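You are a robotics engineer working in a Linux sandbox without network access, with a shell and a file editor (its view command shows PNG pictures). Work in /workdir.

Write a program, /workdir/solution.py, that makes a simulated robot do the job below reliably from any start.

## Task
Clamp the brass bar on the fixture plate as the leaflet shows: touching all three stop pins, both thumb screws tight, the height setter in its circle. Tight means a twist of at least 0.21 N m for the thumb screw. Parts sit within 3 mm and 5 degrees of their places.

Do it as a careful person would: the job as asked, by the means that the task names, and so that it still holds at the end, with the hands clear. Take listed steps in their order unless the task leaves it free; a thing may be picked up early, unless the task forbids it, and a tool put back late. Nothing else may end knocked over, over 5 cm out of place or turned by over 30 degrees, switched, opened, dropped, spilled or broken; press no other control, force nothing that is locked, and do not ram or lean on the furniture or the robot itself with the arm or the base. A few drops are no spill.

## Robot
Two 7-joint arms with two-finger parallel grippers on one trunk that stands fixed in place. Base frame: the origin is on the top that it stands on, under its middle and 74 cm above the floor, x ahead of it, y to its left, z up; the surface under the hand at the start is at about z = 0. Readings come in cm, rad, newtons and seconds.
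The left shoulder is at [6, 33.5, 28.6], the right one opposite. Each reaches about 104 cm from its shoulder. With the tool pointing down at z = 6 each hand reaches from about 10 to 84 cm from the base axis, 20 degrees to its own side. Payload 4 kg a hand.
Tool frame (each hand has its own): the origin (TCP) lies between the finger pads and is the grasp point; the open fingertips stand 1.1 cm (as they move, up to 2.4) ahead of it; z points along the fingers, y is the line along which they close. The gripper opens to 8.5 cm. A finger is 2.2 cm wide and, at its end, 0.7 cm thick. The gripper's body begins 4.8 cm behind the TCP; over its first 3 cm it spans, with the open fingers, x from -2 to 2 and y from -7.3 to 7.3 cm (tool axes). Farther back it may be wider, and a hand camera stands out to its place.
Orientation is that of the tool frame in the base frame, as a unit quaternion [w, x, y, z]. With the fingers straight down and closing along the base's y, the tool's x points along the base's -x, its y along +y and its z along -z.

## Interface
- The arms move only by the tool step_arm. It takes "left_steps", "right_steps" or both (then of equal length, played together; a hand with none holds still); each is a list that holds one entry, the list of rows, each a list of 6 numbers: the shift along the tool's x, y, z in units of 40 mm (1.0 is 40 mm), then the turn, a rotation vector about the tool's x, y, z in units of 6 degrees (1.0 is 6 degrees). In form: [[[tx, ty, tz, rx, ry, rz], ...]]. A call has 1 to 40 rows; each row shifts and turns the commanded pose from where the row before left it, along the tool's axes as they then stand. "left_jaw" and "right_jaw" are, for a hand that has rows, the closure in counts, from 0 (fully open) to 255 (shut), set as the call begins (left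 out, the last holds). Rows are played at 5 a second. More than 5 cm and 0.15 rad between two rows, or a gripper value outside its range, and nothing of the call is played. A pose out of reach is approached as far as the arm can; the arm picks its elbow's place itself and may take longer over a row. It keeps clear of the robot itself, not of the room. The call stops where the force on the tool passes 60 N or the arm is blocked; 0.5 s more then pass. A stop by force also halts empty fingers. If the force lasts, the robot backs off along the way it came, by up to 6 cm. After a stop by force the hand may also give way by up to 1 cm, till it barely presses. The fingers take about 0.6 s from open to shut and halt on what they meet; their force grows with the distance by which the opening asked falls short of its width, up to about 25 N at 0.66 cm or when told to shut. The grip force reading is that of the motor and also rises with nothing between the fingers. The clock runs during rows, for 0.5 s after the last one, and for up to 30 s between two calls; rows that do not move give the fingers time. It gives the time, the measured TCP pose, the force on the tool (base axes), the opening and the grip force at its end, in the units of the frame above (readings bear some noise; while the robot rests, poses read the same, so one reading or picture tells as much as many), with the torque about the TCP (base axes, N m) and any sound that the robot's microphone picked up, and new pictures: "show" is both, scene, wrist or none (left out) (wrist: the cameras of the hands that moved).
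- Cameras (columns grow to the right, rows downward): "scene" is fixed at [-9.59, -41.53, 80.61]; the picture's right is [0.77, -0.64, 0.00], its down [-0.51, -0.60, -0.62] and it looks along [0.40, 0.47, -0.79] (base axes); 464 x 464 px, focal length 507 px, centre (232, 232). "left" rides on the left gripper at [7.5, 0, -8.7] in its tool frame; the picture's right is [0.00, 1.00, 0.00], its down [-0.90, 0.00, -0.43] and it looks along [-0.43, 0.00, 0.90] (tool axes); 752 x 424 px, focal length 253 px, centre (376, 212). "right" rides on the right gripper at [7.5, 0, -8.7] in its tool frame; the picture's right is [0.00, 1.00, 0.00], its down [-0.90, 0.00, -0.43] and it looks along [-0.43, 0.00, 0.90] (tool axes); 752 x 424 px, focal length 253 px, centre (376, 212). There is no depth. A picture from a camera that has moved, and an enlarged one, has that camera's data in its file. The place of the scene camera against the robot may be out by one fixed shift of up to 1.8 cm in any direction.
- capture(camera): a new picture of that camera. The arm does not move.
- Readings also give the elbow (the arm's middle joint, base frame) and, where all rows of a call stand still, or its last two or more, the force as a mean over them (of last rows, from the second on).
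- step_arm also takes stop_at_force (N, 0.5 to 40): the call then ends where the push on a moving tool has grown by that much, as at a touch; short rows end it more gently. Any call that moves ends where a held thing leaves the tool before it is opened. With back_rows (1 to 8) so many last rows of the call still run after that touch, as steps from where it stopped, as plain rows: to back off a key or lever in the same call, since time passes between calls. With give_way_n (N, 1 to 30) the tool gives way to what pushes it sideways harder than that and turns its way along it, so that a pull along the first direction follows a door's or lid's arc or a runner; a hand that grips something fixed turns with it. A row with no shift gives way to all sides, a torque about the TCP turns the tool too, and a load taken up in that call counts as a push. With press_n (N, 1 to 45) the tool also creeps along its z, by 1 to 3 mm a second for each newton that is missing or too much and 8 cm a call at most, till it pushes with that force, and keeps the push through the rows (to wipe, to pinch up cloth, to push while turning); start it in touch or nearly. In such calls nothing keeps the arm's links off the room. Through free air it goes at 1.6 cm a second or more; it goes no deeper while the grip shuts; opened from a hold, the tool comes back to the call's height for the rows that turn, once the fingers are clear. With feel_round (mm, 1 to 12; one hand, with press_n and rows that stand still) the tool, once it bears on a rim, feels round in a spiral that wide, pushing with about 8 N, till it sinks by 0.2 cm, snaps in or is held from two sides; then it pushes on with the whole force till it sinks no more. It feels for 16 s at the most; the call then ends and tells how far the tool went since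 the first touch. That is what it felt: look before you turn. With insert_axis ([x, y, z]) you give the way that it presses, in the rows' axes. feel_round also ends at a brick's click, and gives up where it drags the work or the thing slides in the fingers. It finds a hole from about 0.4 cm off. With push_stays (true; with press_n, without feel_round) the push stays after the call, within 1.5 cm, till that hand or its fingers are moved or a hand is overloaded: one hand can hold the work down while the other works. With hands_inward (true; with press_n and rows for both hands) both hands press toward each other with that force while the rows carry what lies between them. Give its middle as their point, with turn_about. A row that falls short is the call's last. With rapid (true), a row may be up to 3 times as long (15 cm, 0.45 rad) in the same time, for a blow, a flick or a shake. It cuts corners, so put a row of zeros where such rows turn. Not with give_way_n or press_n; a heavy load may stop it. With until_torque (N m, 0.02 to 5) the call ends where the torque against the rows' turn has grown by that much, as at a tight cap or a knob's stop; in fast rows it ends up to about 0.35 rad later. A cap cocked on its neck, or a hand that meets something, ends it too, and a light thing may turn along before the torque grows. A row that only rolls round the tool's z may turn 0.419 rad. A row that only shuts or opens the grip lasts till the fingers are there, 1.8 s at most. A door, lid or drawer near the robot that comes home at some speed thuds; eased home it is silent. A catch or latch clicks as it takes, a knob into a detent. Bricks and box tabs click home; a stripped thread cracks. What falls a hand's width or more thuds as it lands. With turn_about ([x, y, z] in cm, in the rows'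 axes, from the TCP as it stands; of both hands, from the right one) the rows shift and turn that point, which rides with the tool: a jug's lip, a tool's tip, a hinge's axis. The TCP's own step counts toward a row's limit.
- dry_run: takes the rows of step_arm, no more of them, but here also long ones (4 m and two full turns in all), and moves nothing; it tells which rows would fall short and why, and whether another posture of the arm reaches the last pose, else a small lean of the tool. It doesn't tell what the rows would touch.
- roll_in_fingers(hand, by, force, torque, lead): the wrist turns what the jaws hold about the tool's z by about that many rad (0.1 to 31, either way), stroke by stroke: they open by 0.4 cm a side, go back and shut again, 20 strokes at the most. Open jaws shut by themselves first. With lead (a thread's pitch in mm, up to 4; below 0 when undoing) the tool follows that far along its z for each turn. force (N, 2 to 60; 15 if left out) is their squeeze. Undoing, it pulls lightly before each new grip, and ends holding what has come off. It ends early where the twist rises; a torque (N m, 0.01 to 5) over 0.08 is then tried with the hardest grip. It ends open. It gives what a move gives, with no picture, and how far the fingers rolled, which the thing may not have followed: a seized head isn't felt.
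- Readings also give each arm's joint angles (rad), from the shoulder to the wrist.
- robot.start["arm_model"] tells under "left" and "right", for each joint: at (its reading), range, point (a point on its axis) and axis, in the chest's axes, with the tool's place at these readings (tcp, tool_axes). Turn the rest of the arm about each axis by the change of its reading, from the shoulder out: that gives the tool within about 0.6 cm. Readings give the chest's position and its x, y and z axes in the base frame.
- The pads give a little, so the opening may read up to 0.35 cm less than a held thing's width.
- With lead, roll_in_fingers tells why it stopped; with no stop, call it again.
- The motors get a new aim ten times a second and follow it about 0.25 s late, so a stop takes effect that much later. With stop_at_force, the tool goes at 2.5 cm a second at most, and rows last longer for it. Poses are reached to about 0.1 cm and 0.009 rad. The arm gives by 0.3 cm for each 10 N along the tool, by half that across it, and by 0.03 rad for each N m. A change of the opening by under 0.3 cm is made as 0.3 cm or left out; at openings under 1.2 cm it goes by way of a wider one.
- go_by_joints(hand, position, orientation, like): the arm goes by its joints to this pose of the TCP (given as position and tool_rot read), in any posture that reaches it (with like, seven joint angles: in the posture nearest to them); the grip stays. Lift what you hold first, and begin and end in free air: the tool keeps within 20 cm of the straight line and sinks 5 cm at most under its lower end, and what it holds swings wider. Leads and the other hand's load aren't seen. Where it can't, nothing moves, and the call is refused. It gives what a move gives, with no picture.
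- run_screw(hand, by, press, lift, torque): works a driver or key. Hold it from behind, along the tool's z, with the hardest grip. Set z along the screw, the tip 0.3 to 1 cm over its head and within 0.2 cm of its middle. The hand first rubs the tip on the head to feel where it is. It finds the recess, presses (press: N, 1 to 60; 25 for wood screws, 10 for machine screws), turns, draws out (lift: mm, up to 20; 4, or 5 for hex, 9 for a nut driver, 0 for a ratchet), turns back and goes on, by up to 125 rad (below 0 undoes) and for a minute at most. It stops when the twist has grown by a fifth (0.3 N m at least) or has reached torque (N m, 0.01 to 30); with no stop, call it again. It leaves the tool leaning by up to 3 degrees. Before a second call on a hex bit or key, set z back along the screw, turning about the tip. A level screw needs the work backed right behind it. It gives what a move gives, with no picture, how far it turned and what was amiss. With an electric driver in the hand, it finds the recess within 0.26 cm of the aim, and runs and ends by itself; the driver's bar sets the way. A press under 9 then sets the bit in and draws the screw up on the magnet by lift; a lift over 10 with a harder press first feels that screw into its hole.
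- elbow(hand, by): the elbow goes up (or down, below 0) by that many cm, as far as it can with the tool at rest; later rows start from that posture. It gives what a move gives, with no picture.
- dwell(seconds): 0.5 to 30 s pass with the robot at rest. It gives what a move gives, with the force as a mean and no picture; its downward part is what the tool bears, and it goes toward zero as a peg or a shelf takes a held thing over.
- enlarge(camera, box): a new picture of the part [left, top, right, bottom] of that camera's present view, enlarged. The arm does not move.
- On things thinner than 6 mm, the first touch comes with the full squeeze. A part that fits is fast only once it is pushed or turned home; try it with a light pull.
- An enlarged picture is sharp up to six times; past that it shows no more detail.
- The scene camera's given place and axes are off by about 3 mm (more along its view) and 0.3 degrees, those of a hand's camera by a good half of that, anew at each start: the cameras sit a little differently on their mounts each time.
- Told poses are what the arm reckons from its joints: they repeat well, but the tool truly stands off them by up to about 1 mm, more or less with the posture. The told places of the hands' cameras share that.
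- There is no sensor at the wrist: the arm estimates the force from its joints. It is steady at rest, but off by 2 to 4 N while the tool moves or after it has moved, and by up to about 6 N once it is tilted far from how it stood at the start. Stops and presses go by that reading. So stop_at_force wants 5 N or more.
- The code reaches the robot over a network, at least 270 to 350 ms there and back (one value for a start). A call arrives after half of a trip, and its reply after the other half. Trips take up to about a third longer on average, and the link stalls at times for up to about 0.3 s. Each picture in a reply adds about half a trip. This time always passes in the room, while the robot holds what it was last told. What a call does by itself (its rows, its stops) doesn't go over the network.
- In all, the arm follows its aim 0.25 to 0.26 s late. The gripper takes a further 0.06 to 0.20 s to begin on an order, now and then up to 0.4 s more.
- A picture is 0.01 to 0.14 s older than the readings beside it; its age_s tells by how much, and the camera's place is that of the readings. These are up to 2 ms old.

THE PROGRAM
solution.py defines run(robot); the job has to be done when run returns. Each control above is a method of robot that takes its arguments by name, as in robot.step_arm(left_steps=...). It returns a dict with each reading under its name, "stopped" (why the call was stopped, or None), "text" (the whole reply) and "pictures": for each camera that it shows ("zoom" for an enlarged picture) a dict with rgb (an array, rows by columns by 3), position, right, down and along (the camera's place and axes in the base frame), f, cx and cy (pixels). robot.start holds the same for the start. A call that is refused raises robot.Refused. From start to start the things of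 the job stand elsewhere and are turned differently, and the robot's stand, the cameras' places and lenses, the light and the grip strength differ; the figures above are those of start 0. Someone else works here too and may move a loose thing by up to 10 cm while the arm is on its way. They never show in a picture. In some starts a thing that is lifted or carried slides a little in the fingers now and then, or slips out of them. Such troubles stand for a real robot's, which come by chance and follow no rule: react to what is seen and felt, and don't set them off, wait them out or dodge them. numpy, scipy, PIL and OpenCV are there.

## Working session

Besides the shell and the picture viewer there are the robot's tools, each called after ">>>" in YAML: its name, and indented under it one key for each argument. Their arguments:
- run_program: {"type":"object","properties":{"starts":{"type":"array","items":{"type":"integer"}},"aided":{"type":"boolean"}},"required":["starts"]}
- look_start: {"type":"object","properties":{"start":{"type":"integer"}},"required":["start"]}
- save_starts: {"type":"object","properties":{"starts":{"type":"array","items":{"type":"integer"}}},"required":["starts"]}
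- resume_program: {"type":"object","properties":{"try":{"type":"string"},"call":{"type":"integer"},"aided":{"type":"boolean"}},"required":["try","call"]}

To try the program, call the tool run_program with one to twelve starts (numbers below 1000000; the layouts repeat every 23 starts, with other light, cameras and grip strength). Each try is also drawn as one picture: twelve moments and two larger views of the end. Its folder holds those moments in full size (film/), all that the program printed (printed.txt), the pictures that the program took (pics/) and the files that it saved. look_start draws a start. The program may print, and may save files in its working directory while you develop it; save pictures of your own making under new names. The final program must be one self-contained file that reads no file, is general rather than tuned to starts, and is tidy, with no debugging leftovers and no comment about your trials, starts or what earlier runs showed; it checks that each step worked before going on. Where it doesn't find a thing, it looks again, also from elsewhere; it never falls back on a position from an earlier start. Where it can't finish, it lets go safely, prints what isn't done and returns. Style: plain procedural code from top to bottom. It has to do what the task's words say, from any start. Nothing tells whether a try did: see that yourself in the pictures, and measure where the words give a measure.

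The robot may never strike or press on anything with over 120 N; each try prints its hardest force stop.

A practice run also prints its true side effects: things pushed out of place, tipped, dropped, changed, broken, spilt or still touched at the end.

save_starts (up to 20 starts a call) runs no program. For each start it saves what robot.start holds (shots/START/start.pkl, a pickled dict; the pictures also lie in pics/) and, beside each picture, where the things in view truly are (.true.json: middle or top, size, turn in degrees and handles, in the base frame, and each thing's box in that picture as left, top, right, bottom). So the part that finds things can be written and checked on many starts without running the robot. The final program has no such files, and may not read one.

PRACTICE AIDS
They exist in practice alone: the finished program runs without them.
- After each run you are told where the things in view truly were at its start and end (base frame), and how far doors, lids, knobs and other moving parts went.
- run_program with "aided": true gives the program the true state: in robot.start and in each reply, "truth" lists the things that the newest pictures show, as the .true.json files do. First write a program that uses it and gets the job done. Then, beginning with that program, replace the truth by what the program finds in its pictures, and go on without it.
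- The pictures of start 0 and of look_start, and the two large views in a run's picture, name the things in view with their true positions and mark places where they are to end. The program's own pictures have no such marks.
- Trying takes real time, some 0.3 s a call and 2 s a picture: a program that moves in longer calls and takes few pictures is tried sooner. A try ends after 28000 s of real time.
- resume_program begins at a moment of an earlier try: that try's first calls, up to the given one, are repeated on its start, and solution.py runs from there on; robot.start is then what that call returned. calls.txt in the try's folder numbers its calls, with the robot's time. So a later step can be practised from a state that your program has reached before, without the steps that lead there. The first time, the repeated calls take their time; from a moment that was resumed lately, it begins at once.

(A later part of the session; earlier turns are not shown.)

```bash
cd /workdir && cat src/55_parts.py src/60_plan.py
```

```text
def coloured_section(kind):
    return next(section for section in ROUND[kind] if section[3] == COLOUR[kind])


def coloured_middle(kind, pose):
    return carried(pose, np.mean(coloured_section(kind)[1:3]) * UP) if kind in ROUND else pose[:3, 3]


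def look_alikes(kind, pose):
    """The solids near a part, itself aside, that have much the same colour."""
    solids = tall_solids() + (S['fixed']['plate'] if kind == 'screw' else [])
    for part in S['parts']:
        alike = part['kind'] == kind or {part['kind'], kind} == {'post', 'bar'}
        if alike and part is not S['held'] and np.linalg.norm(part['pose'][:3, 3] - pose[:3, 3]) > 1.0:
            solids += part_solids(part['kind'], part['pose'])
    return nearby(solids, pose[:3, 3])


def overlap(kind, pose, views, screens):
    """From 0 to 1, how well a part's coloured surface and that colour in the pictures coincide."""
    solids, middle = part_solids(kind, pose), coloured_middle(kind, pose)
    which = ROUND[kind].index(coloured_section(kind)) if kind in ROUND else 0
    span = np.linalg.norm(solids[which][1][1:] if kind in ROUND else solids[which][1]) + 0.6
    square = span * map_grid((-1, -1), (1.01, 1.01), 0.08).reshape(-1, 2)
    screens, others = nearby(screens, middle), look_alikes(kind, pose)
    rings = np.array([(x, y, r) for x, y, r, colour in RINGS if colour == RING_OF.get(kind)]).reshape(-1, 3)
    both, either = 0.0, 1e-6
    for view in views:
        eye = camera(view)[:3, 3]
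        sight = unit(middle - eye)
        aside = unit(np.cross(sight, camera(view)[:3, 1]))
        rays = unit(middle + square @ np.array([aside, np.cross(sight, aside)]) - eye)
        depths = np.array([ray_depths([solid], eye, rays) for solid in solids])
        covered = np.isfinite(depths[which]) & (depths.argmin(0) == which)
        depth = np.minimum(depths.min(0), np.linalg.norm(middle - eye))
        spots = pixels(view, eye + 10 * rays)
        on_plate = carried(np.linalg.inv(S['plate']), eye + rays * (PLATE_TOP - eye[2]) / rays[:, 2:])
        to_rings = np.linalg.norm(on_plate[:, None, :2] - rings[:, :2], axis=2) - rings[:, 2]
        blur = 2.0 * np.linalg.norm(middle - eye) / view['f']
        telling = (in_picture(view, spots) & (ray_depths(screens + view['screens'], eye, rays) > depth - 0.1)
                   & np.isinf(ray_depths(others, eye, rays)) & (np.abs(to_rings + 0.18) > 0.2 + blur).all(1))
        alike = likeness(COLOUR[kind], shades(view, spots[None]))[0]
        both += np.minimum(alike, covered)[telling].sum()
        either += max(np.maximum(alike, covered)[telling].sum(), 0.25 * covered.sum())
    return both / either


def resting_pose(kind, spot, floor, tilt, yaw):
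    """A part at rest on a floor, tipped toward yaw, with its coloured section over a spot."""
    if kind in FLAT:
        return frame([*spot[:2], floor + FLAT[kind][2]], turn(yaw * UP))
    axes = turn(yaw * UP) @ turn([0, tilt, 0])
    height = max(r * np.sin(tilt) - z * np.cos(tilt) for r, *ends, _ in ROUND[kind] for z in ends)
    middle = np.array(spot[:2]) - np.mean(coloured_section(kind)[1:3]) * axes[:2, 2]
    return frame([*middle, floor + height], axes)


def floors_at(kind, spot, solids):
    """The heights at which a part may stand near a spot: on the bench, on a thing or in a hole."""
    floors = {0.0}
    for pose, half, is_round in solids:
        top = round(pose[2, 3] + half[2], 1)
        gap = distance_to([(pose, half, is_round)], np.array([[*spot[:2], pose[2, 3]]]))[0]
        if not is_round and top < 5 and half[1] < 20 and gap < 1.0:
            floors.add(top)
            if top > 1.9 and kind in SINKS:
                floors.add(top - SINKS[kind])
            if gap < -0.7:
                floors.discard(0.0)
    return sorted(floors)


def settle(kind, pose, views, screens, reaches):
    """Fit a part that rests on its floor; gives its pose and a score from 0 to 1."""
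    upright = kind in ROUND and abs(pose[2, 2]) > 0.9
    pose, agreement = fit(kind, pose, views, (1, 1, 1e-3, 1e-4, 1e-4, 1e-4 if upright else 0.4), reaches,
                          screens, pivot=coloured_middle(kind, pose))
    odds = 0.8 if kind != 'button' and pose[2, 2] < -0.9 else 1.0
    return pose, odds * agreement * (1.0 if kind == 'strap' else overlap(kind, pose, views, screens))


def identify(kind, spot, views, screens, yaw=0.0):
    """Try each way that a part can rest near a spot; gives the best pose and its score."""
    views = nearest_views(views, np.array(spot), 4)
    if not views:
        return None, 0.0
    if kind in FLAT:
        ways = [(0, yaw), (0, yaw + PI)] if kind == 'strap' else [(0, yaw)]
    else:
        yaws = np.arange(0, PI if kind == 'pin' else 2 * PI, PI / 10 if kind == 'screw' else PI / 6)
        ways = [(tilt, yaw) for tilt in np.radians(TILTS[kind]) for yaw in (yaws if np.sin(tilt) > 0.5 else [0])]
    tries = [settle(kind, resting_pose(kind, spot, floor, *way), views[:2], screens, (0.6, 0.35, 0.2))
             for floor in floors_at(kind, spot, screens) for way in ways]
    tries.sort(key=lambda item: -item[1])
    return max((settle(kind, pose, views, screens, (0.5, 0.4, 0.3, 0.2, 0.15, 0.12)) for pose, _ in tries[:4]),
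               key=lambda item: item[1])


def strap_features(shade):
    """Edges by direction, and dark spots the size of a strap's holes."""
    light = shade.mean(2)
    dx, dy = np.gradient(cv2.GaussianBlur(light, (0, 0), 0.6))
    soft = 1 / (dx * dx + dy * dy + 0.05 ** 2)
    dark = ramp(cv2.GaussianBlur(light, (0, 0), 3) - cv2.GaussianBlur(light, (0, 0), 0.8), 0, 0.4)
    return np.dstack([dx * dx * soft, dx * dy * soft, dy * dy * soft, dark])


def flat_candidates(kind, views, grid):
    """Places and yaws at which the pictures suggest a bar or a strap."""
    top = 2 * FLAT[kind][2]
    if kind == 'bar':
        layer = overhead(views, grid, top, lambda shade: likeness('yellow', shade))[0][..., 0]
        pose = find_block(kind, layer, grid, top)[0]
        return [(pose[:3, 3], heading(pose[:3, 0]))]
    xx, xy, yy, dark = np.moveaxis(overhead(views, grid, top, strap_features)[0], 2, 0)

    def layers(yaw):
        c, s = np.cos(yaw), np.sin(yaw)
        along = c * c * xx + 2 * c * s * xy + s * s * yy
        return [xx + yy - 2 * along, 2 * along - xx - yy, dark]

    template = rim_points(FLAT[kind], 0, 0, 1) + [(x, 0, 2) for x in STRAP_HOLES] * 7
    score, yaw = match(layers, template, np.radians(np.arange(-180, 180, 5)))
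    fixtures = [solid for name in ('plate', 'tray', 'rack') for solid in S['fixed'].get(name, [])]
    score[distance_to(fixtures + tall_solids(), np.dstack([grid, 0 * score + top])) < 0.8] = 0
    return [(np.array([*grid[cell], top]), yaw[cell]) for cell in peaks(score, 2.0, 0.25, 5)]


def dark_patches(shade):
    """Where a map is dark and grey, shadows and things wider than a knob aside."""
    light = shade[..., 1]
    around = cv2.morphologyEx(light, cv2.MORPH_CLOSE, cv2.getStructuringElement(cv2.MORPH_ELLIPSE, (21, 21)))
    return ramp(around - light, 0.3, 0.8) * likeness('steel', shade)


def round_candidates(kind, views, grid):
    """The places at which the pictures agree on a part's colour."""
    heights = {'screw': (1.5, 3.7), 'setter': (0.3, 2.0)}.get(kind, (0.8, 1.8, 3.4))
    radius = coloured_section(kind)[0]
    off = np.linalg.norm(map_grid((-2, -2), (2.01, 2.01), CELL), axis=2)
    kernel = np.exp(-((off - radius) / 0.35) ** 2 if kind == 'setter' else -(off / radius / 0.7) ** 2)
    feature = dark_patches if kind == 'screw' else lambda shade: likeness(COLOUR[kind], shade)
    blobs = np.stack([cv2.filter2D(overhead(views, grid, height, feature)[0][..., 0], -1, kernel / kernel.sum())
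                      for height in heights])
    rings = holes_for(kind) if kind in SINKS else []
    for ring in rings:
        blobs[:, np.linalg.norm(grid - ring[:2], axis=2) < 1.7] = 0
    for blob, height in zip(blobs, heights):
        blob[distance_to(bench_solids(), np.dstack([grid, 0 * blob + height]), 1.0) < 0.3] = 0
    if kind == 'screw':
        footprint = [box(S['plate'], (*FLAT['plate'][:2], 50))]
        blobs[1, distance_to(footprint + S['fixed'].get('tray', []), np.dstack([grid, 0 * blobs[0] + 1])) > -1.0] = 0
        blobs[0, distance_to(footprint, np.dstack([grid, 0 * blobs[0]])) < 1.0] = 0
    spots = [np.array([*grid[cell], heights[blobs[:, cell[0], cell[1]].argmax()]])
             for cell in peaks(blobs.max(0), 2 * radius, 0.04, missing(kind) + 3)]
    spots += [ring + 0.5 * UP for ring in rings if (ring[:2] > grid[0, 0]).all() and (ring[:2] < grid[-1, -1]).all()]
    return [(spot, 0.0) for spot in spots]


def holes_for(kind):
    return [carried(S['plate'], [x, y, PLATE_TOP / 2]) for x, y, _, colour in RINGS if colour == RING_OF[kind]]


def missing(kind):
    return WANTED[kind] - sum(part['kind'] == kind for part in S['parts'])


def find_parts(views, low, high, strictness=1.0):
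    """Add the missing parts that the pictures show in this stretch of the bench."""
    grid = map_grid(np.maximum(low, S['bench'][0]), np.minimum(high, S['bench'][1]), CELL)
    for kind in ('bar', 'strap', 'setter', 'post', 'button', 'pin', 'screw'):
        if missing(kind) == 0 or grid.size == 0:
            continue
        screens = bench_solids()
        places = (round_candidates if kind in ROUND else flat_candidates)(kind, views, grid)
        tries = [identify(kind, spot, views, screens, yaw) for spot, yaw in places]
        note('tries', kind, [(pose, round(score, 2)) for pose, score in tries if score > 0.05])
        for pose, score in sorted(tries, key=lambda item: -item[1]):
            if score < strictness * SURE[kind] or missing(kind) == 0:
                break
            refuted = any(item == kind and np.linalg.norm(place - pose[:3, 3]) < 1.5 for item, place in S['absent'])
            if not refuted and distance_to(bench_solids(), pose[None, :3, 3])[0] > 0.1:
                S['parts'].append({'kind': kind, 'pose': pose, 'home': None})


def overview(shift=0.0):
    """Pictures of the whole bench from both hands."""
    views = []
    for hand, side in SIDE.items():
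        set_jaw(hand, 0)
        for x, y, yaw, tilt in STATIONS:
            if go_to(hand, frame([x + shift, y * side, 30], hand_axes(np.radians(yaw * side), np.radians(tilt)))):
                views.append(wide_view(hand))
    return views


def survey():
    """Find the room, the plate and the parts; tells whether the plate was found."""
    views = []
    for shift in (0, 3):
        views += overview(shift)
        for hand in SIDE:
            balance_white(hand, views)
        measure_room(views)
        if find_fixtures(views):
            find_parts(views, *S['bench'])
            return True
    return False


def views_of(place, count):
    """Pictures of a place on the bench from above, from several sides."""
    axes = [hand_axes(yaw, tilt) for yaw in np.arange(0, 2 * PI, PI / 6) for tilt in (0, 0.3, -0.3, 0.6)]
    tools = np.array([frame([*place[:2], 1] - 19 * item[:, 2], item) for item in axes])
    views, used = [], np.zeros(len(tools))
    for _ in range(count + 2):
        merit = np.array([merits(hand, tools, 0 * UP, opening(hand), bench_solids(), 0) - used
                          - 0.1 * np.abs(posture(hand, tools)[0] - joints(hand)).max(1)
                          - 0.02 * np.linalg.norm(tool_pose(hand)[:3, 3] - place) for hand in SIDE])
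        which, i = np.unravel_index(merit.argmax(), merit.shape)
        if len(views) == count or not np.isfinite(merit[which, i]):
            break
        used += 3 * np.abs(tools[:, :3, 1] @ tools[i, :3, 1]) ** 2
        if go_to(list(SIDE)[which], tools[i]):
            views.append(wide_view(list(SIDE)[which]))
    return views


def look_round(place):
    """Look again at the loose parts round a place, and for the missing ones."""
    note('look round', place)
    views = views_of(place, 2)
    for part in list(S['parts']):
        spot = coloured_middle(part['kind'], part['pose'])
        if part['home'] is None and np.linalg.norm(spot - place) < 14 and nearest_views(views, spot, 1):
            score = settle(part['kind'], part['pose'], views, bench_solids([part]), (0.3, 0.2, 0.15))[1]
            if score < 0.6 * SURE[part['kind']]:
                forget(part)
    if views:
        find_parts(views, place[:2] - 18, place[:2] + 18)


def forget(part):
    note('forget', part['kind'], part['pose'])
    S['parts'] = [item for item in S['parts'] if item is not part]


# ---------------------------------------------------------------- choosing grasps

def top_of(solid):
    return solid[0][2, 3] + np.abs(solid[0][2, :3]) @ solid[1]


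def floor_under(pose, solids):
    """The height of what a part at this pose rests on."""
    column = pose[:3, 3] - np.outer(np.arange(0, 5, 0.5), UP)
    return max([0.0] + [top_of(solid) for solid in solids
                        if top_of(solid) < pose[2, 3] + 0.2 and distance_to([solid], column).min() < 0])


def is_upright(pose):
    return pose[2, 2] > 0.9


def variants(kind, pose):
    """The poses, all with a level y axis, that a part's symmetry makes the same as this one."""
    if kind == 'strap':
        return [pose]
    step = PI / 12 if kind in ROUND and abs(pose[2, 2]) > 0.9 else PI
    poses = [pose @ frame(0, turn(angle * UP)) for angle in np.arange(0, 2 * PI, step)]
    return poses + [item @ frame(0, turn([0, PI, 0])) for item in poses if kind == 'pin' and step == PI]


def pinches(kind, pose, floor, cramped):
    """Where fingers can close on a part: its pose, their lowest point, their line, the width, a cost."""
    found = []
    for variant in variants(kind, pose):
        across, on_end = variant[:3, 1], kind in ROUND and abs(pose[2, 2]) > 0.9
        places = [(carried(variant, [along, 0, 0]) if kind in FLAT else coloured_middle(kind, variant),
                   across, WIDTH[kind], 0.25 * rank) for rank, along in enumerate(HOLD_AT[kind])]
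        if cramped and kind == 'screw' and not on_end:
            places.append((carried(variant, -0.3 * UP), across, 0.8, 0.3))
        elif cramped and kind in ROUND and not on_end:
            places.append((variant[:3, 3].copy(), variant[:3, 2], 2 * ROUND[kind][-1][2] + 0.3, 0.3))
        for low, line_of, width, cost in places:
            if on_end and is_upright(pose):
                low = carried(variant, HOLD_AT[kind][0] * UP)
            else:
                low[2] = max(floor + 0.25, low[2] - 1.2)
            for skew in (0, 0.3, -0.3) if cramped and not on_end else (0,):
                for side in (1, -1) if kind == 'strap' or line_of is not across else (1,):
                    found.append((variant, low, heading(side * line_of) + skew,
                                  width + 1.5 * abs(skew), cost + 2 * abs(skew)))
    return found


def grasps(kind, pose, floor, cramped):
    """Ways to take a part. In a cramped place these include skewed, off-centre and rolled ones."""
    found = []
    for variant, low, line_of, width, cost in pinches(kind, pose, floor, cramped):
        rolls = (0, 0.15, -0.15) if cramped and 2 < width < 4 else (0,)
        for tilt, shift, roll in itertools.product(np.radians([0, 15, 30, 40, 50, 60, -15, -30, -40]),
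                                                   (0, 0.7, -0.7) if cramped else (0,), rolls):
            ahead, lean = hand_axes(line_of + PI / 2)[:, 0], np.sin(tilt)
            axes = turn(roll * ahead) @ hand_axes(line_of + PI / 2, tilt)
            tip = (low + shift * ahead + 1.1 * lean * axes[:, 0]
                   + (1.1 * abs(lean) * (1 - abs(lean)) + abs(roll) * (width / 2 + 1)) * UP)
            tool = frame(tip - tip_ahead(width) * axes[:, 2], axes)
            found.append({'pick': tool, 'grip': np.linalg.inv(tool) @ variant, 'width': width,
                          'open': width + (0.7 if cramped else PLAY), 'cramped': cramped,
                          'away': -HOVER * axes[:, 2] if cramped else HOVER * UP,
                          'merit': -cost - 0.7 * abs(shift) - 3 * abs(roll)})
    return found


def merits(hand, tools, aways, width, solids, floor):
    """How good each tool pose is to come down to; minus infinity where that cannot be done."""
    idle = other(hand)
    solids = [solid for solid in solids if top_of(solid) > floor + 0.05]
    solids += arm_solids(idle, posture(idle, rest_pose(idle)[None])[0])
    lowest, possible = posture(hand, tools)
    gaps = np.where(possible & (tools[:, 2, 2] < -0.46), 1.4, -np.inf)
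    for share in (0, 0.3, 0.6, 1):
        alive = np.flatnonzero(gaps > 0.15)
        if len(alive) == 0:
            break
        q, possible = posture(hand, shifted(tools, share * aways)[alive])
        possible &= np.abs(q - lowest[alive]).max(1) < 0.7
        gap = clearance(hand, q, width, solids, floor=floor) - 0.4 * share ** 2
        gaps[alive] = np.where(possible, np.minimum(gaps[alive], gap), -np.inf)
    strain = ramp(np.minimum(lowest - JOINT_LOW, JOINT_HIGH - lowest), 0.2, 0).sum(1)
    return np.where(gaps > 0.15, 3 * np.sqrt(np.abs(gaps)) + 2 * tools[:, 2, 2] ** 2 - 0.5 * strain, -np.inf)


def pick_options(kind, pose, solids, cramped=False):
    """For each hand and each way to hold a part, the best way to pick it up."""
    floor = floor_under(pose, solids)
    ways, options = grasps(kind, pose, floor, cramped), []
    for hand, width in itertools.product(SIDE, {way['open'] for way in ways}):
        group = [way for way in ways if way['open'] == width]
        tools, aways = (np.array([way[key] for way in group]) for key in ('pick', 'away'))
        change = shifted(tools, aways) - tool_pose(hand)
        travel = np.linalg.norm(change[:, :3, 3], axis=1) / 3 + 2 * np.linalg.norm(change[:, :3, :3], axis=(1, 2))
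        merit = merits(hand, tools, aways, width, solids, floor) - 0.5 * np.minimum(travel, 1) - 0.02 * travel
        options += [dict(way, hand=hand, merit=way['merit'] + gain)
                    for way, gain in zip(group, merit) if np.isfinite(gain)]
    best = {}
    for option in sorted(options, key=lambda item: -item['merit']):
        best.setdefault((option['hand'], *np.round(option['grip'][:3, 2:].ravel(), 2)), option)
    return list(best.values())[:12 if cramped else None]


def transfer(kind, picks, target, solids, final):
    """The best of the picks from which the part can be put down at a target, or None."""
    poses = np.array(variants(kind, target))
    moves = []
    for hand in SIDE:
        usable = [pick for pick in picks if pick['hand'] == hand and (not final or suits(kind, pick['grip']))]
        if not usable:
            continue
        tools = np.concatenate([poses @ np.linalg.inv(pick['grip']) for pick in usable])
        if kind in ROUND and abs(target[2, 2]) < 0.9:
            tips = tools[:, 2, 3] + tip_ahead(WIDTH[kind]) * tools[:, 2, 2] - 1.1 * np.abs(tools[:, 2, 0])
            tools[:, 2, 3] += np.clip(0.22 - tips, 0, 0.5)
        starts = np.repeat(posture(hand, np.array([pick['pick'] for pick in usable]))[0], len(poses), 0)
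        merit = (merits(hand, tools, HOVER * UP, usable[0]['open'], solids, floor_under(target, solids))
                 + np.repeat([pick['merit'] for pick in usable], len(poses))
                 + 2 * final * tools[:, 2, 2] ** 2 - 0.05 * np.abs(posture(hand, tools)[0] - starts).max(1))
        i = merit.argmax()
        if np.isfinite(merit[i]):
            moves.append(dict(usable[i // len(poses)], place=tools[i], target=poses[i % len(poses)],
                              merit=merit[i], final=final))
    return max(moves, key=lambda move: move['merit'], default=None)


def suits(kind, grip):
    """Whether a part so held can be fitted: straight below the hand, a screw also toward the camera."""
    return grip[2, 2] < -0.99 or (kind == 'screw' and grip[2, 2] < -0.6 and grip[0, 2] < 0)


def free_spots(kind, solids):
    """A few open places on the bench that both hands reach."""
    grid = map_grid((12, -40), (56, 40), CELL * 4)
    points = np.dstack([grid, np.full(grid.shape[:2], 0.5)])
    room = distance_to(solids, points, 10.0)
    score = room - 0.04 * np.linalg.norm(grid - S['plate'][:2, 3], axis=2)
    for hand in SIDE:
        reach = np.linalg.norm(grid - shoulder(hand)[:2], axis=2)
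        score -= 3 * ramp(reach, 31, 25) + 3 * ramp(reach, 62, 68)
    score[room < (7.0 if kind in ('bar', 'strap', 'screw') else 4.0)] = -np.inf
    return [grid[cell] for cell in peaks(score, 7 * CELL, -20, 4)]


def staging(kind, picks, tilt, goal, solids):
    """A move that leaves a part at this tilt on an open place from where it can go on, or None."""
    lying = kind in FLAT or np.sin(tilt) > 0.5
    last = kind in FLAT or kind == 'screw' or not lying
    for spot in free_spots(kind, solids):
        targets = [resting_pose(kind, spot, 0, tilt, yaw) for yaw in np.arange(8 if lying else 1) * PI / 4]
        moves = [transfer(kind, picks, target, solids, False) for target in targets]
        for move in sorted(filter(None, moves), key=lambda item: -item['merit']):
            then = goal if last else resting_pose(kind, spot, 0, 0, 0)
            if goal is None or tilt > 3 or transfer(kind, pick_options(kind, move['target'], solids),
                                                    then, solids, last):
                return move
    return None


def plan(part, goal, ignored=()):
    """The next move of a part: to its goal, else to an open place from where the goal is nearer.

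    With no goal, it is only moved out of the way.
    """
    kind, solids = part['kind'], bench_solids([part, *ignored])
    picks = pick_options(kind, part['pose'], solids)
    move = transfer(kind, picks, goal, solids, True) if picks and goal is not None else None
    present = np.arccos(np.clip(part['pose'][2, 2], -1, 1))
    for tilt in [angle for angle in np.radians(TILTS.get(kind, (0,))) if angle in (0, PI / 2)] + [present]:
        if picks and move is None:
            move = staging(kind, picks, tilt, goal, solids)
    return move or staging(kind, pick_options(kind, part['pose'], solids, True), present, goal, solids)


def next_move(kind, goal):
    """The part to move next for a step, and how: one of this kind, else one that is in the way."""
    loose = [part for part in S['parts'] if part['home'] is None]
    blocked = [part for part in loose if floor_under(part['pose'], S['fixed']['plate']) > 0]
    options = [(part, plan(part, goal if part['kind'] == kind else None)) for part in blocked]
    if not any(move for _, move in options):
        options = [(part, plan(part, goal)) for part in loose if part['kind'] == kind and not is_buried(part)]
    options = [(part, move) for part, move in options if move]
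    if options:
        return max(options, key=lambda item: item[1]['merit'] + 10 * item[1]['final'] - 10 * item[1]['cramped'])
    for part in [part for part in loose if part['kind'] == kind]:
        apart = [np.linalg.norm(item['pose'][:3, 3] - part['pose'][:3, 3]) for item in loose]
        near = [loose[i] for i in np.argsort(apart)[1:] if apart[i] < 22]
        for count in range(1, len(near) + 1):
            if plan(part, goal, near[:count]):
                for blocker in near[count - 1::-1]:
                    move = plan(blocker, None)
                    if move:
                        return blocker, move
                break
    return None, None


def is_buried(part):
    """Whether another part rests on this one."""
    solids = part_solids(part['kind'], part['pose'])
    return any(floor_under(item['pose'], solids) > 0 for item in S['parts'] if item is not part)


def goals():
    """The leaflet's steps up to the thumb screws: each part's kind and its pose on the plate."""
    steps = []
    for kind in SINKS:
        height = ROUND[kind][-1][2] - SINKS[kind]
        steps += [(kind, frame(hole + height * UP)) for hole in holes_for(kind)]
    steps.append(('bar', S['plate'] @ frame([0, 0, 2.6], turn(PI / 2 * UP))))
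    steps += [('strap', S['plate'] @ frame([0, 7.7 * s, 3.8], turn(s * PI / 2 * UP))) for s in (-1, 1)]
    steps += [('screw', S['plate'] @ frame([0, 7.6 * s, 3.85])) for s in (-1, 1)]
    return steps + [('setter', S['plate'] @ frame([0, 0, 4.2]))]
```

```bash
cd /workdir && cat src/70_handle.py src/90_run.py tools/dev.py tools/ld.py
```

```text
# ---------------------------------------------------------------- handling parts

def ends_of(kind, pose):
    return carried(pose, np.outer((-1, 1), [FLAT[kind][0], 0, 0] if kind in FLAT else ROUND[kind][-1][2] * UP))


def inspect(hand, part):
    """Look closely at a loose part and set its pose right; tells whether it is still there."""
    kind, screens = part['kind'], bench_solids([part])
    view = close_view(hand, ends_of(kind, part['pose']), WIDTH[kind] / 2 + 2.2)
    kept, kept_score = settle(kind, part['pose'], [view], screens, (0.6, 0.45, 0.3, 0.2, 0.12, 0.1))
    pose, score = identify(kind, coloured_middle(kind, kept if kept_score > SURE[kind] else part['pose']),
                           [view], screens, heading(kept[:3, 0]))
    note('inspect', kind, part['pose'], 'kept', kept, round(kept_score, 2), 'best', pose, round(score, 2))
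    if score < 1.12 * kept_score:
        pose, score = kept, kept_score
    if score < SURE[kind]:
        return False
    part['pose'] = pose
    return True


def hover_of(move):
    return shifted(move['pick'], move['away'])


def approach(part, move, goal):
    """Bring a hand over a part, as it truly lies; gives the move as then planned, or None."""
    for _ in range(4):
        hand = move['hand']
        if not go_to(hand, hover_of(move)):
            return None
        set_jaw(hand, move['open'])
        if not inspect(hand, part):
            place = part['pose'][:3, 3]
            S['absent'].append((part['kind'], place))
            forget(part)
            look_round(place)
            return None
        move = plan(part, goal)
        if move is None or (move['hand'] == hand and angle_between(tool_pose(hand), move['pick']) < 0.35
                            and np.linalg.norm(tool_pose(hand)[:3, 3] - hover_of(move)[:3, 3]) < 2):
            return move
    return None


def still_holds(hand):
    return abs(opening(hand) - S['gripped']) < 0.35


def let_go(hand, width, away):
    """Open the fingers and draw back."""
    set_jaw(hand, width)
    S['held'] = None
    slide(hand, shifted(tool_pose(hand), away), 1.2)


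def take(part, move):
    """Come down on a part, grip and lift it; tells whether the hand then holds it."""
    hand = move['hand']
    if abs(opening(hand) - move['open']) > 0.25:
        set_jaw(hand, move['open'])
    reached = slide(hand, hover_of(move)) and slide(hand, move['pick'], 0.4, stop_at_force=10)
    if reached:
        set_jaw(hand, 0)
    note('take', part['kind'], reached, opening(hand), tool_pose(hand)[:3, 3] - move['pick'][:3, 3])
    if not reached or abs(opening(hand) - move['width']) > 0.5:
        let_go(hand, move['open'], hover_of(move)[:3, 3] - tool_pose(hand)[:3, 3])
        return False
    S.update(held=part, gripped=opening(hand), grip=np.linalg.inv(tool_pose(hand)) @ move['pick'] @ move['grip'])
    if not move['cramped']:
        S['grip'][1, 3] = 0
    slide(hand, shifted(tool_pose(hand), move['away']), 1.0)
    return still_holds(hand)


def lower(hand, pose, force=8):
    """Come down to a pose, the last of the way slowly; gives by how much the tool stays above it."""
    near = shifted(pose, UP)
    if tool_pose(hand)[2, 3] < near[2, 3] + 0.3 or slide(hand, near, 0.5, stop_at_force=10):
        slide(hand, shifted(pose, -0.1 * UP), 0.15, stop_at_force=force)
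    note('lower', round(tool_pose(hand)[2, 3] - pose[2, 3], 2), S['now'][hand + '_contact_force'], opening(hand))
    return tool_pose(hand)[2, 3] - pose[2, 3]


def set_down(part, move):
    """Leave the held part on an open place; tells whether it is there."""
    hand = move['hand']
    lower(hand, move['place'])
    held = still_holds(hand)
    part['pose'] = move['target']
    let_go(hand, move['open'] + 0.6, HOVER * UP)
    return held


def sighted_shift(view, anchor):
    """By how much a picture shows the plate, or a fitted part, off its known place."""
    kind, pose = ('plate', S['plate']) if anchor is None else (anchor['kind'], anchor['pose'])
    screens = [solid for solid in bench_solids([anchor]) if top_of(solid) > PLATE_TOP + 0.1]
    if S['held']:
        screens += part_solids(S['held']['kind'], view['tool'] @ S['grip'])
    seen, agreement = fit(kind, pose, [view], (0.15, 0.15, 1e-3, 1e-4, 1e-4, 1e-3), (0.3, 0.2, 0.12, 0.08), screens)
    note('shift', kind, (seen - pose)[:3, 3], round(agreement, 2))
    return (seen - pose)[:3, 3] * (agreement > 0.15)


def aim(hand, target, anchor):
    """Look at the held part over its target; gives the tool pose that puts it there."""
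    kind, tool = S['held']['kind'], tool_pose(hand)
    held = tool @ S['grip']
    view = close_view(hand, [*ends_of(kind, held), *ends_of(kind, target)], WIDTH[kind] / 2 + 2.2)
    pivot = carried(tool, (tip_ahead(opening(hand)) - 0.5) * UP)
    doubt = (0.3, 0.1, 0.04, 0.01, 0.06, 0.01)
    seen, agreement = fit(kind, held, [view], doubt, (0.4, 0.3, 0.2, 0.12, 0.08), axes=tool[:3, :3], pivot=pivot)
    note('aim', kind, ((seen - held)[:3, 3] @ tool[:3, :3]), np.degrees(Rotation.from_matrix(seen[:3, :3] @ held[:3, :3].T).as_rotvec() @ tool[:3, :3]), round(agreement, 2))
    if agreement > 0.2:
        held, S['grip'] = seen, np.linalg.inv(tool) @ seen
    target = shifted(target, sighted_shift(view, anchor))
    if kind in ROUND:
        target[:3, :3] = turn(np.cross(held[:3, 2], UP)) @ held[:3, :3]
    return target @ np.linalg.inv(S['grip'])


def feel_for_hole(hand):
    """Press the held part down and feel round for its hole."""
    command('step_arm', **{hand + '_steps': [[[0.0] * 6] * 3]}, press_n=8, feel_round=3,
            insert_axis=[*map(float, -tool_pose(hand)[2, :3])])
    note('feel', S['now']['stopped'])


def insert(hand, target, depth, anchor):
    """Bring the held part down on its target, which it enters by this depth; tells whether it did."""
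    pose = aim(hand, target, anchor)
    for _ in range(3):
        above = shifted(pose, (depth + 0.7) * UP)
        if not slide(hand, above, 0.5, stop_at_force=10) and tool_pose(hand)[2, 3] > above[2, 3]:
            slide(hand, shifted(tool_pose(hand), 0.7 * UP))
        if not still_holds(hand):
            return False
        pose = aim(hand, target, anchor)
        slide(hand, shifted(pose, (tool_pose(hand) - pose)[2, 3] * UP))
        short = lower(hand, pose, 6)
        if short > max(depth - 0.35, 0.25) and depth > 0 and still_holds(hand):
            feel_for_hole(hand)
            short = tool_pose(hand)[2, 3] - pose[2, 3]
        if short < max(depth - 0.35, 0.25) or depth == 0:
            return still_holds(hand)
    return False


def is_seated(hand, part, target):
    """Look at a part just let go; tells whether it sits at its target."""
    kind = part['kind']
    view = close_view(hand, ends_of(kind, target), WIDTH[kind] / 2 + 2.5)
    part['pose'] = target
    shift = sighted_shift(view, None)
    screens = bench_solids([part])
    doubt = (0.05, 0.05, 0.5, 1e-4, 1e-4, 1e-4) if kind in RING_OF else (0.4, 0.4, 1e-3, 1e-4, 1e-4, 0.05)
    seen, agreement = fit(kind, shifted(target, shift), [view], doubt, (0.5, 0.35, 0.2, 0.12, 0.08), screens)
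    score = agreement * (1.0 if kind == 'strap' else overlap(kind, seen, [view], screens))
    part['pose'] = shifted(seen, -shift)
    note('seated', kind, (part['pose'] - target)[:3, 3], round(np.degrees(angle_between(seen, target)), 1), round(score, 2))
    return score > SURE[kind] and np.linalg.norm((part['pose'] - target)[:3, 3]) < 0.25


def install(part, move):
    """Fit the held part at its goal; tells whether it sits there."""
    hand, kind, target = move['hand'], part['kind'], move['target']
    depth = {**SINKS, 'strap': 0.8, 'screw': 3.5}.get(kind, 0.0)
    anchor = fitted('strap', target) if kind == 'screw' else None
    short_of_pins = -0.2 * (S['plate'][:3, 0] + S['plate'][:3, 1]) * (kind == 'bar')
    if not insert(hand, shifted(target, short_of_pins), depth, anchor):
        return False
    if kind == 'bar':
        set_jaw(hand, 6.0)
        S['held'] = None
        push_bar(hand)
    let_go(hand, move['open'], HOVER * UP)
    return is_seated(hand, part, target)


def fitted(kind, near):
    return min((part for part in S['parts'] if part['kind'] == kind and part['home'] is not None),
               key=lambda part: np.linalg.norm((part['pose'] - near)[:3, 3]))


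def push_bar(hand):
    """With one open finger, press the bar to the two pins at its side and slide it to the third."""
    start, (ahead, along) = tool_pose(hand), S['plate'][:3, :2].T
    slide(hand, shifted(start, 1.3 * ahead), 0.1, stop_at_force=12)
    note('push', (tool_pose(hand) - start)[:3, 3], S['now'][hand + '_contact_force'], opening(hand))
    slide(hand, shifted(tool_pose(hand), 0.55 * along), 0.1)
    note('drag', (tool_pose(hand) - start)[:3, 3], S['now'][hand + '_contact_force'], opening(hand))
    slide(hand, shifted(tool_pose(hand), (0.2 - (tool_pose(hand) - start)[:3, 3] @ ahead) * ahead), 0.2)


def recover(hand, part):
    """After a failed move: put down what the hand still holds, else look for the part."""
    if S['held'] is not None and still_holds(hand):
        slide(hand, shifted(tool_pose(hand), 3 * UP), 1.0)
        raise RuntimeError('still held')
    S['held'] = None
    place = tool_pose(hand)[:3, 3] * [1, 1, 0]
    forget(part)
    look_round(place)


def fit_part(kind, goal):
    """Do one step of the leaflet; tells whether a part of this kind then sits at its goal."""
    surveys = 0
    for _ in range(16):
        part, move = next_move(kind, goal)
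        if move is None:
            if surveys == 2:
                return False
            surveys += 1
            find_parts(overview(2.0 * surveys), *S['bench'], strictness=1 / surveys)
            continue
        move = approach(part, move, goal if part['kind'] == kind else None)
        if move is None:
            continue
        hand = move['hand']
        note('move', part['kind'], hand, move['pick'], move['place'], move['final'], move['cramped'])
        if not (take(part, move) and go_to(hand, shifted(move['place'], HOVER * UP)) and still_holds(hand)
                and (install if move['final'] else set_down)(part, move)):
            recover(hand, part)
        elif move['final']:
            part['home'] = goal
            return True
    return False


def run(robot):
    S.update(robot=robot, now=robot.start, parts=[], held=None, absent=[], white={},
             mount={hand: nominal_mount() for hand in SIDE}, bench=(np.array([0, -48.0]), np.array([62, 50.0])),
             fixed={'unseen': [box(frame([70, 0, 0]), (25, 45, 24)), box(frame([72, 0, 100]), (10, 200, 100)),
                               box(frame([0, -62, 100]), (200, 10, 100))]})
    if not survey():
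        print('Not done: the fixture plate was not found.')
        return
    for kind, goal in goals():
        note('step', kind)
        if not fit_part(kind, goal):
            print('Not done: the', kind)
            return


# ================= dev only
import pickle, time, traceback, os
DEV = {'calls': 0, 'truth': {}, 'log': None, 'looks': []}
NAMES = {'rest button': 'button', 'stop pin': 'pin', 'heel post': 'post', 'brass bar': 'bar', 'clamp strap': 'strap', 'thumb screw': 'screw', 'height setter': 'setter'}
def _fmt(a):
    if isinstance(a, np.ndarray) and a.shape == (4, 4):
        tilt = np.degrees(np.arccos(np.clip(a[2, 2], -1, 1))); v = a[:3, 0] if abs(a[2, 2]) > .95 or a[2, 2] < -.45 else -a[:3, 2]
        return '(%.2f,%.2f,%.2f t%.0f y%.0f)' % (*a[:3, 3], tilt, np.degrees(heading(v)))
    if isinstance(a, np.ndarray): return '[' + ' '.join('%.2f' % v for v in a.ravel()) + ']'
    if isinstance(a, (list, tuple)): return '[' + ' '.join(_fmt(x) for x in a) + ']'
    if isinstance(a, (float, np.floating)): return '%.2f' % a
    return str(a)
def note(*a):
    extra = ''
    if a[0] in ('inspect', 'seated', 'aim') and DEV.get('last'):
        c = [t for t in DEV['last'] if NAMES.get(t['name']) == a[1]]
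        if c:
            t = min(c, key=lambda t: np.linalg.norm(np.array(t['centre']) - tool_pose(DEV['hand'])[:3, 3] * [1, 1, .5]))
            extra = ' TRUE %s t%d y%d' % (t['centre'], t['tilt'], t['yaw'])
    DEV['log'].write('%4d %6.1f %s%s\n' % (DEV['calls'], S['now']['time_s'], ' '.join(_fmt(x) for x in a), extra)); DEV['log'].flush()
    if a[0] == 'step':
        pickle.dump(_snap(), open('S_%d.pkl' % DEV['calls'], 'wb'))
def _snap():
    return pickle.loads(pickle.dumps({k: ({a: b for a, b in v.items() if a not in ('pictures', 'truth')} if k == 'now' else v) for k, v in S.items() if k != 'robot'}))
class _Robot:
    def __init__(self, robot): self.r = robot; self.start = robot.start; self.Refused = robot.Refused
    def __getattr__(self, name):
        def call(**k):
            DEV['calls'] += 1
            try: r = getattr(self.r, name)(**k)
            except self.Refused as e:
                note('REFUSED', name, str(e)[:150]); raise
            if name in ('enlarge', 'capture'):
                DEV['last'] = r.get('truth'); DEV['hand'] = k['camera']
                pic = list(r['pictures'].values())[0]
                pickle.dump((DEV['calls'], k['camera'], {a: b for a, b in pic.items() if a != 'rgb'}, _snap(), r.get('truth')), DEV['lookfile']); DEV['lookfile'].flush()
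            elif r['stopped']: note('  stopped', name, r['stopped'][:110])
            return r
        return call
_run = run
def run(robot):
    DEV['log'] = open('log.txt', 'w'); DEV['lookfile'] = open('looks.pkl', 'wb')
    try: (dev_main if 'dev_main' in globals() else _run)(_Robot(robot))
    except Exception:
        DEV['log'].write(traceback.format_exc()); print('CRASH', traceback.format_exc()[-300:])
    DEV['log'].write('cpu %.0f\n' % time.process_time()); DEV['log'].close()
def resume(robot, path, calls):
    S.update(pickle.load(open(path, 'rb'))); DEV['calls'] = calls
    if not robot.start.get('pictures') or len(robot.start['pictures']) < 3:
        robot.start = dict(robot.start, pictures={h: dict(rgb=np.zeros((424, 752, 3), np.uint8), f=252.9, cx=376, cy=212) for h in SIDE})
    S['robot'] = robot
import pickle, glob, numpy as np, cv2, sys
def load(s):
    d = sorted(glob.glob(f'/workdir/runs/01[34]_start{s}/log.pkl'))[-1]
    start, log = pickle.load(open(d,'rb'))
    truth={}
    for r in [start]+[r for h,r in log]:
        for t in r.get('truth',[]): truth[(t['name'],tuple(t['centre']))]=t
    return start, log, list(truth.values())
def project(pic,P):
    d=np.asarray(P,float)-pic['position']; z=d@pic['along']
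    return np.stack([pic['cx']+pic['f']*(d@pic['right'])/z, pic['cy']+pic['f']*(d@pic['down'])/z],-1), z
def src(*names):
    g={}
    fs=sorted(glob.glob('/workdir/src/*.py'))
    for f in fs: exec(compile(open(f).read(),f,'exec'),g)
    return g
def setup(g,s):
    S=g['S']; S.clear(); st,log,truth=load(s)
    S.update(now=st,parts=[],held=None,fixed={},white={},mount={h:g['nominal_mount']() for h in g['SIDE']})
    views=[]
    for h,r in log:
        S['now']=r; views.append(g['as_view'](h,r['pictures'][h]))
    for h in g['SIDE']: g['balance_white'](h,views)
    return views,truth
def show(ims,cols,name='a'):
    ims=[np.ascontiguousarray(i) for i in ims]
    while len(ims)%cols: ims.append(ims[0]*0)
    cv2.imwrite(f'/workdir/view/{name}.png',np.vstack([np.hstack(ims[i:i+cols]) for i in range(0,len(ims),cols)])[...,::-1])
def u8(a): 
    a=np.clip(np.nan_to_num(a)*255,0,255).astype(np.uint8)[::-1,::-1]
    return a if a.ndim==3 and a.shape[2]==3 else np.dstack([a]*3)
NAMES={'rest button':'button','stop pin':'pin','heel post':'post','brass bar':'bar','clamp strap':'strap','thumb screw':'screw','height setter':'setter'}
def tparts(truth): return [dict(t,kind=NAMES[t['name']]) for t in truth if t['name'] in NAMES]
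def desc(kind,pose):
    tilt=np.degrees(np.arccos(np.clip(pose[2,2],-1,1)))
    v=pose[:3,0] if kind in('bar','strap') else -pose[:3,2]
    return '%s(%.1f,%.1f,%.1f) t%.0f y%.0f'%(kind,*pose[:3,3],tilt,np.degrees(np.arctan2(v[1],v[0])))
def crop(g,view,point,half=3.5,size=220,draw=()):
    c=g['pixels'](view,np.array(point,float)); sc=view['f']/((np.array(point)-g['camera'](view)[:3,3])@g['camera'](view)[:3,2])
    k=size/(2*half*sc); M=np.array([[k,0,size/2-k*(c[0]-.5)],[0,k,size/2-k*(c[1]-.5)]])
    im=cv2.warpAffine(view['rgb'],M,(size,size),flags=cv2.INTER_CUBIC)
    for kind,pose in draw:
        e=g['visible_edges'](kind,pose,view,[])
        for u in (g['pixels'](view,g['carried'](pose,e[0]))-c)*k+size/2:
            if 0<=u[0]<size and 0<=u[1]<size: im[int(u[1]),int(u[0])]=(0,255,0)
    return np.ascontiguousarray(im[::-1,::-1])
def true_pose(g,t):
    turn,frame,UP=g['turn'],g['frame'],g['UP']; k=t['kind']
    if k in g['FLAT']: return frame(t['centre'],turn(np.radians(t['yaw'])*UP))
    return frame(t['centre'],turn(np.radians(t['yaw']+180)*UP)@turn([0,np.radians(t['tilt']),0]))
def tdesc(tool):
    return '(%.0f,%.0f) y%.0f t%.0f'%(*tool[:2,3],np.degrees(np.arctan2(tool[1,0],tool[0,0])),np.degrees(np.arcsin(tool[2,0])))
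def wire(g,view,solids,point,half,size):
    im=crop(g,view,point,half,size)[::-1,::-1].copy()
    c=g['pixels'](view,np.array(point,float)); sc=view['f']/((np.array(point)-g['camera'](view)[:3,3])@g['camera'](view)[:3,2]); k=size/(2*half*sc)
    for pose,h,rd in solids:
        a=np.linspace(0,2*np.pi,40) if rd else np.pi/4+np.arange(5)*np.pi/2
        ring=np.stack([np.cos(a),np.sin(a)],1)*(1 if rd else 2**.5)
        for z in (-1,1):
            P=g['carried'](pose,np.column_stack([ring,0*a+z])*h)
            u=(g['pixels'](view,P)-c)*k+size/2
            if np.abs(u).max()<1e4: cv2.polylines(im,[u.astype(np.int32)],False,(0,255,0),1)
    return np.ascontiguousarray(im[::-1,::-1])
```

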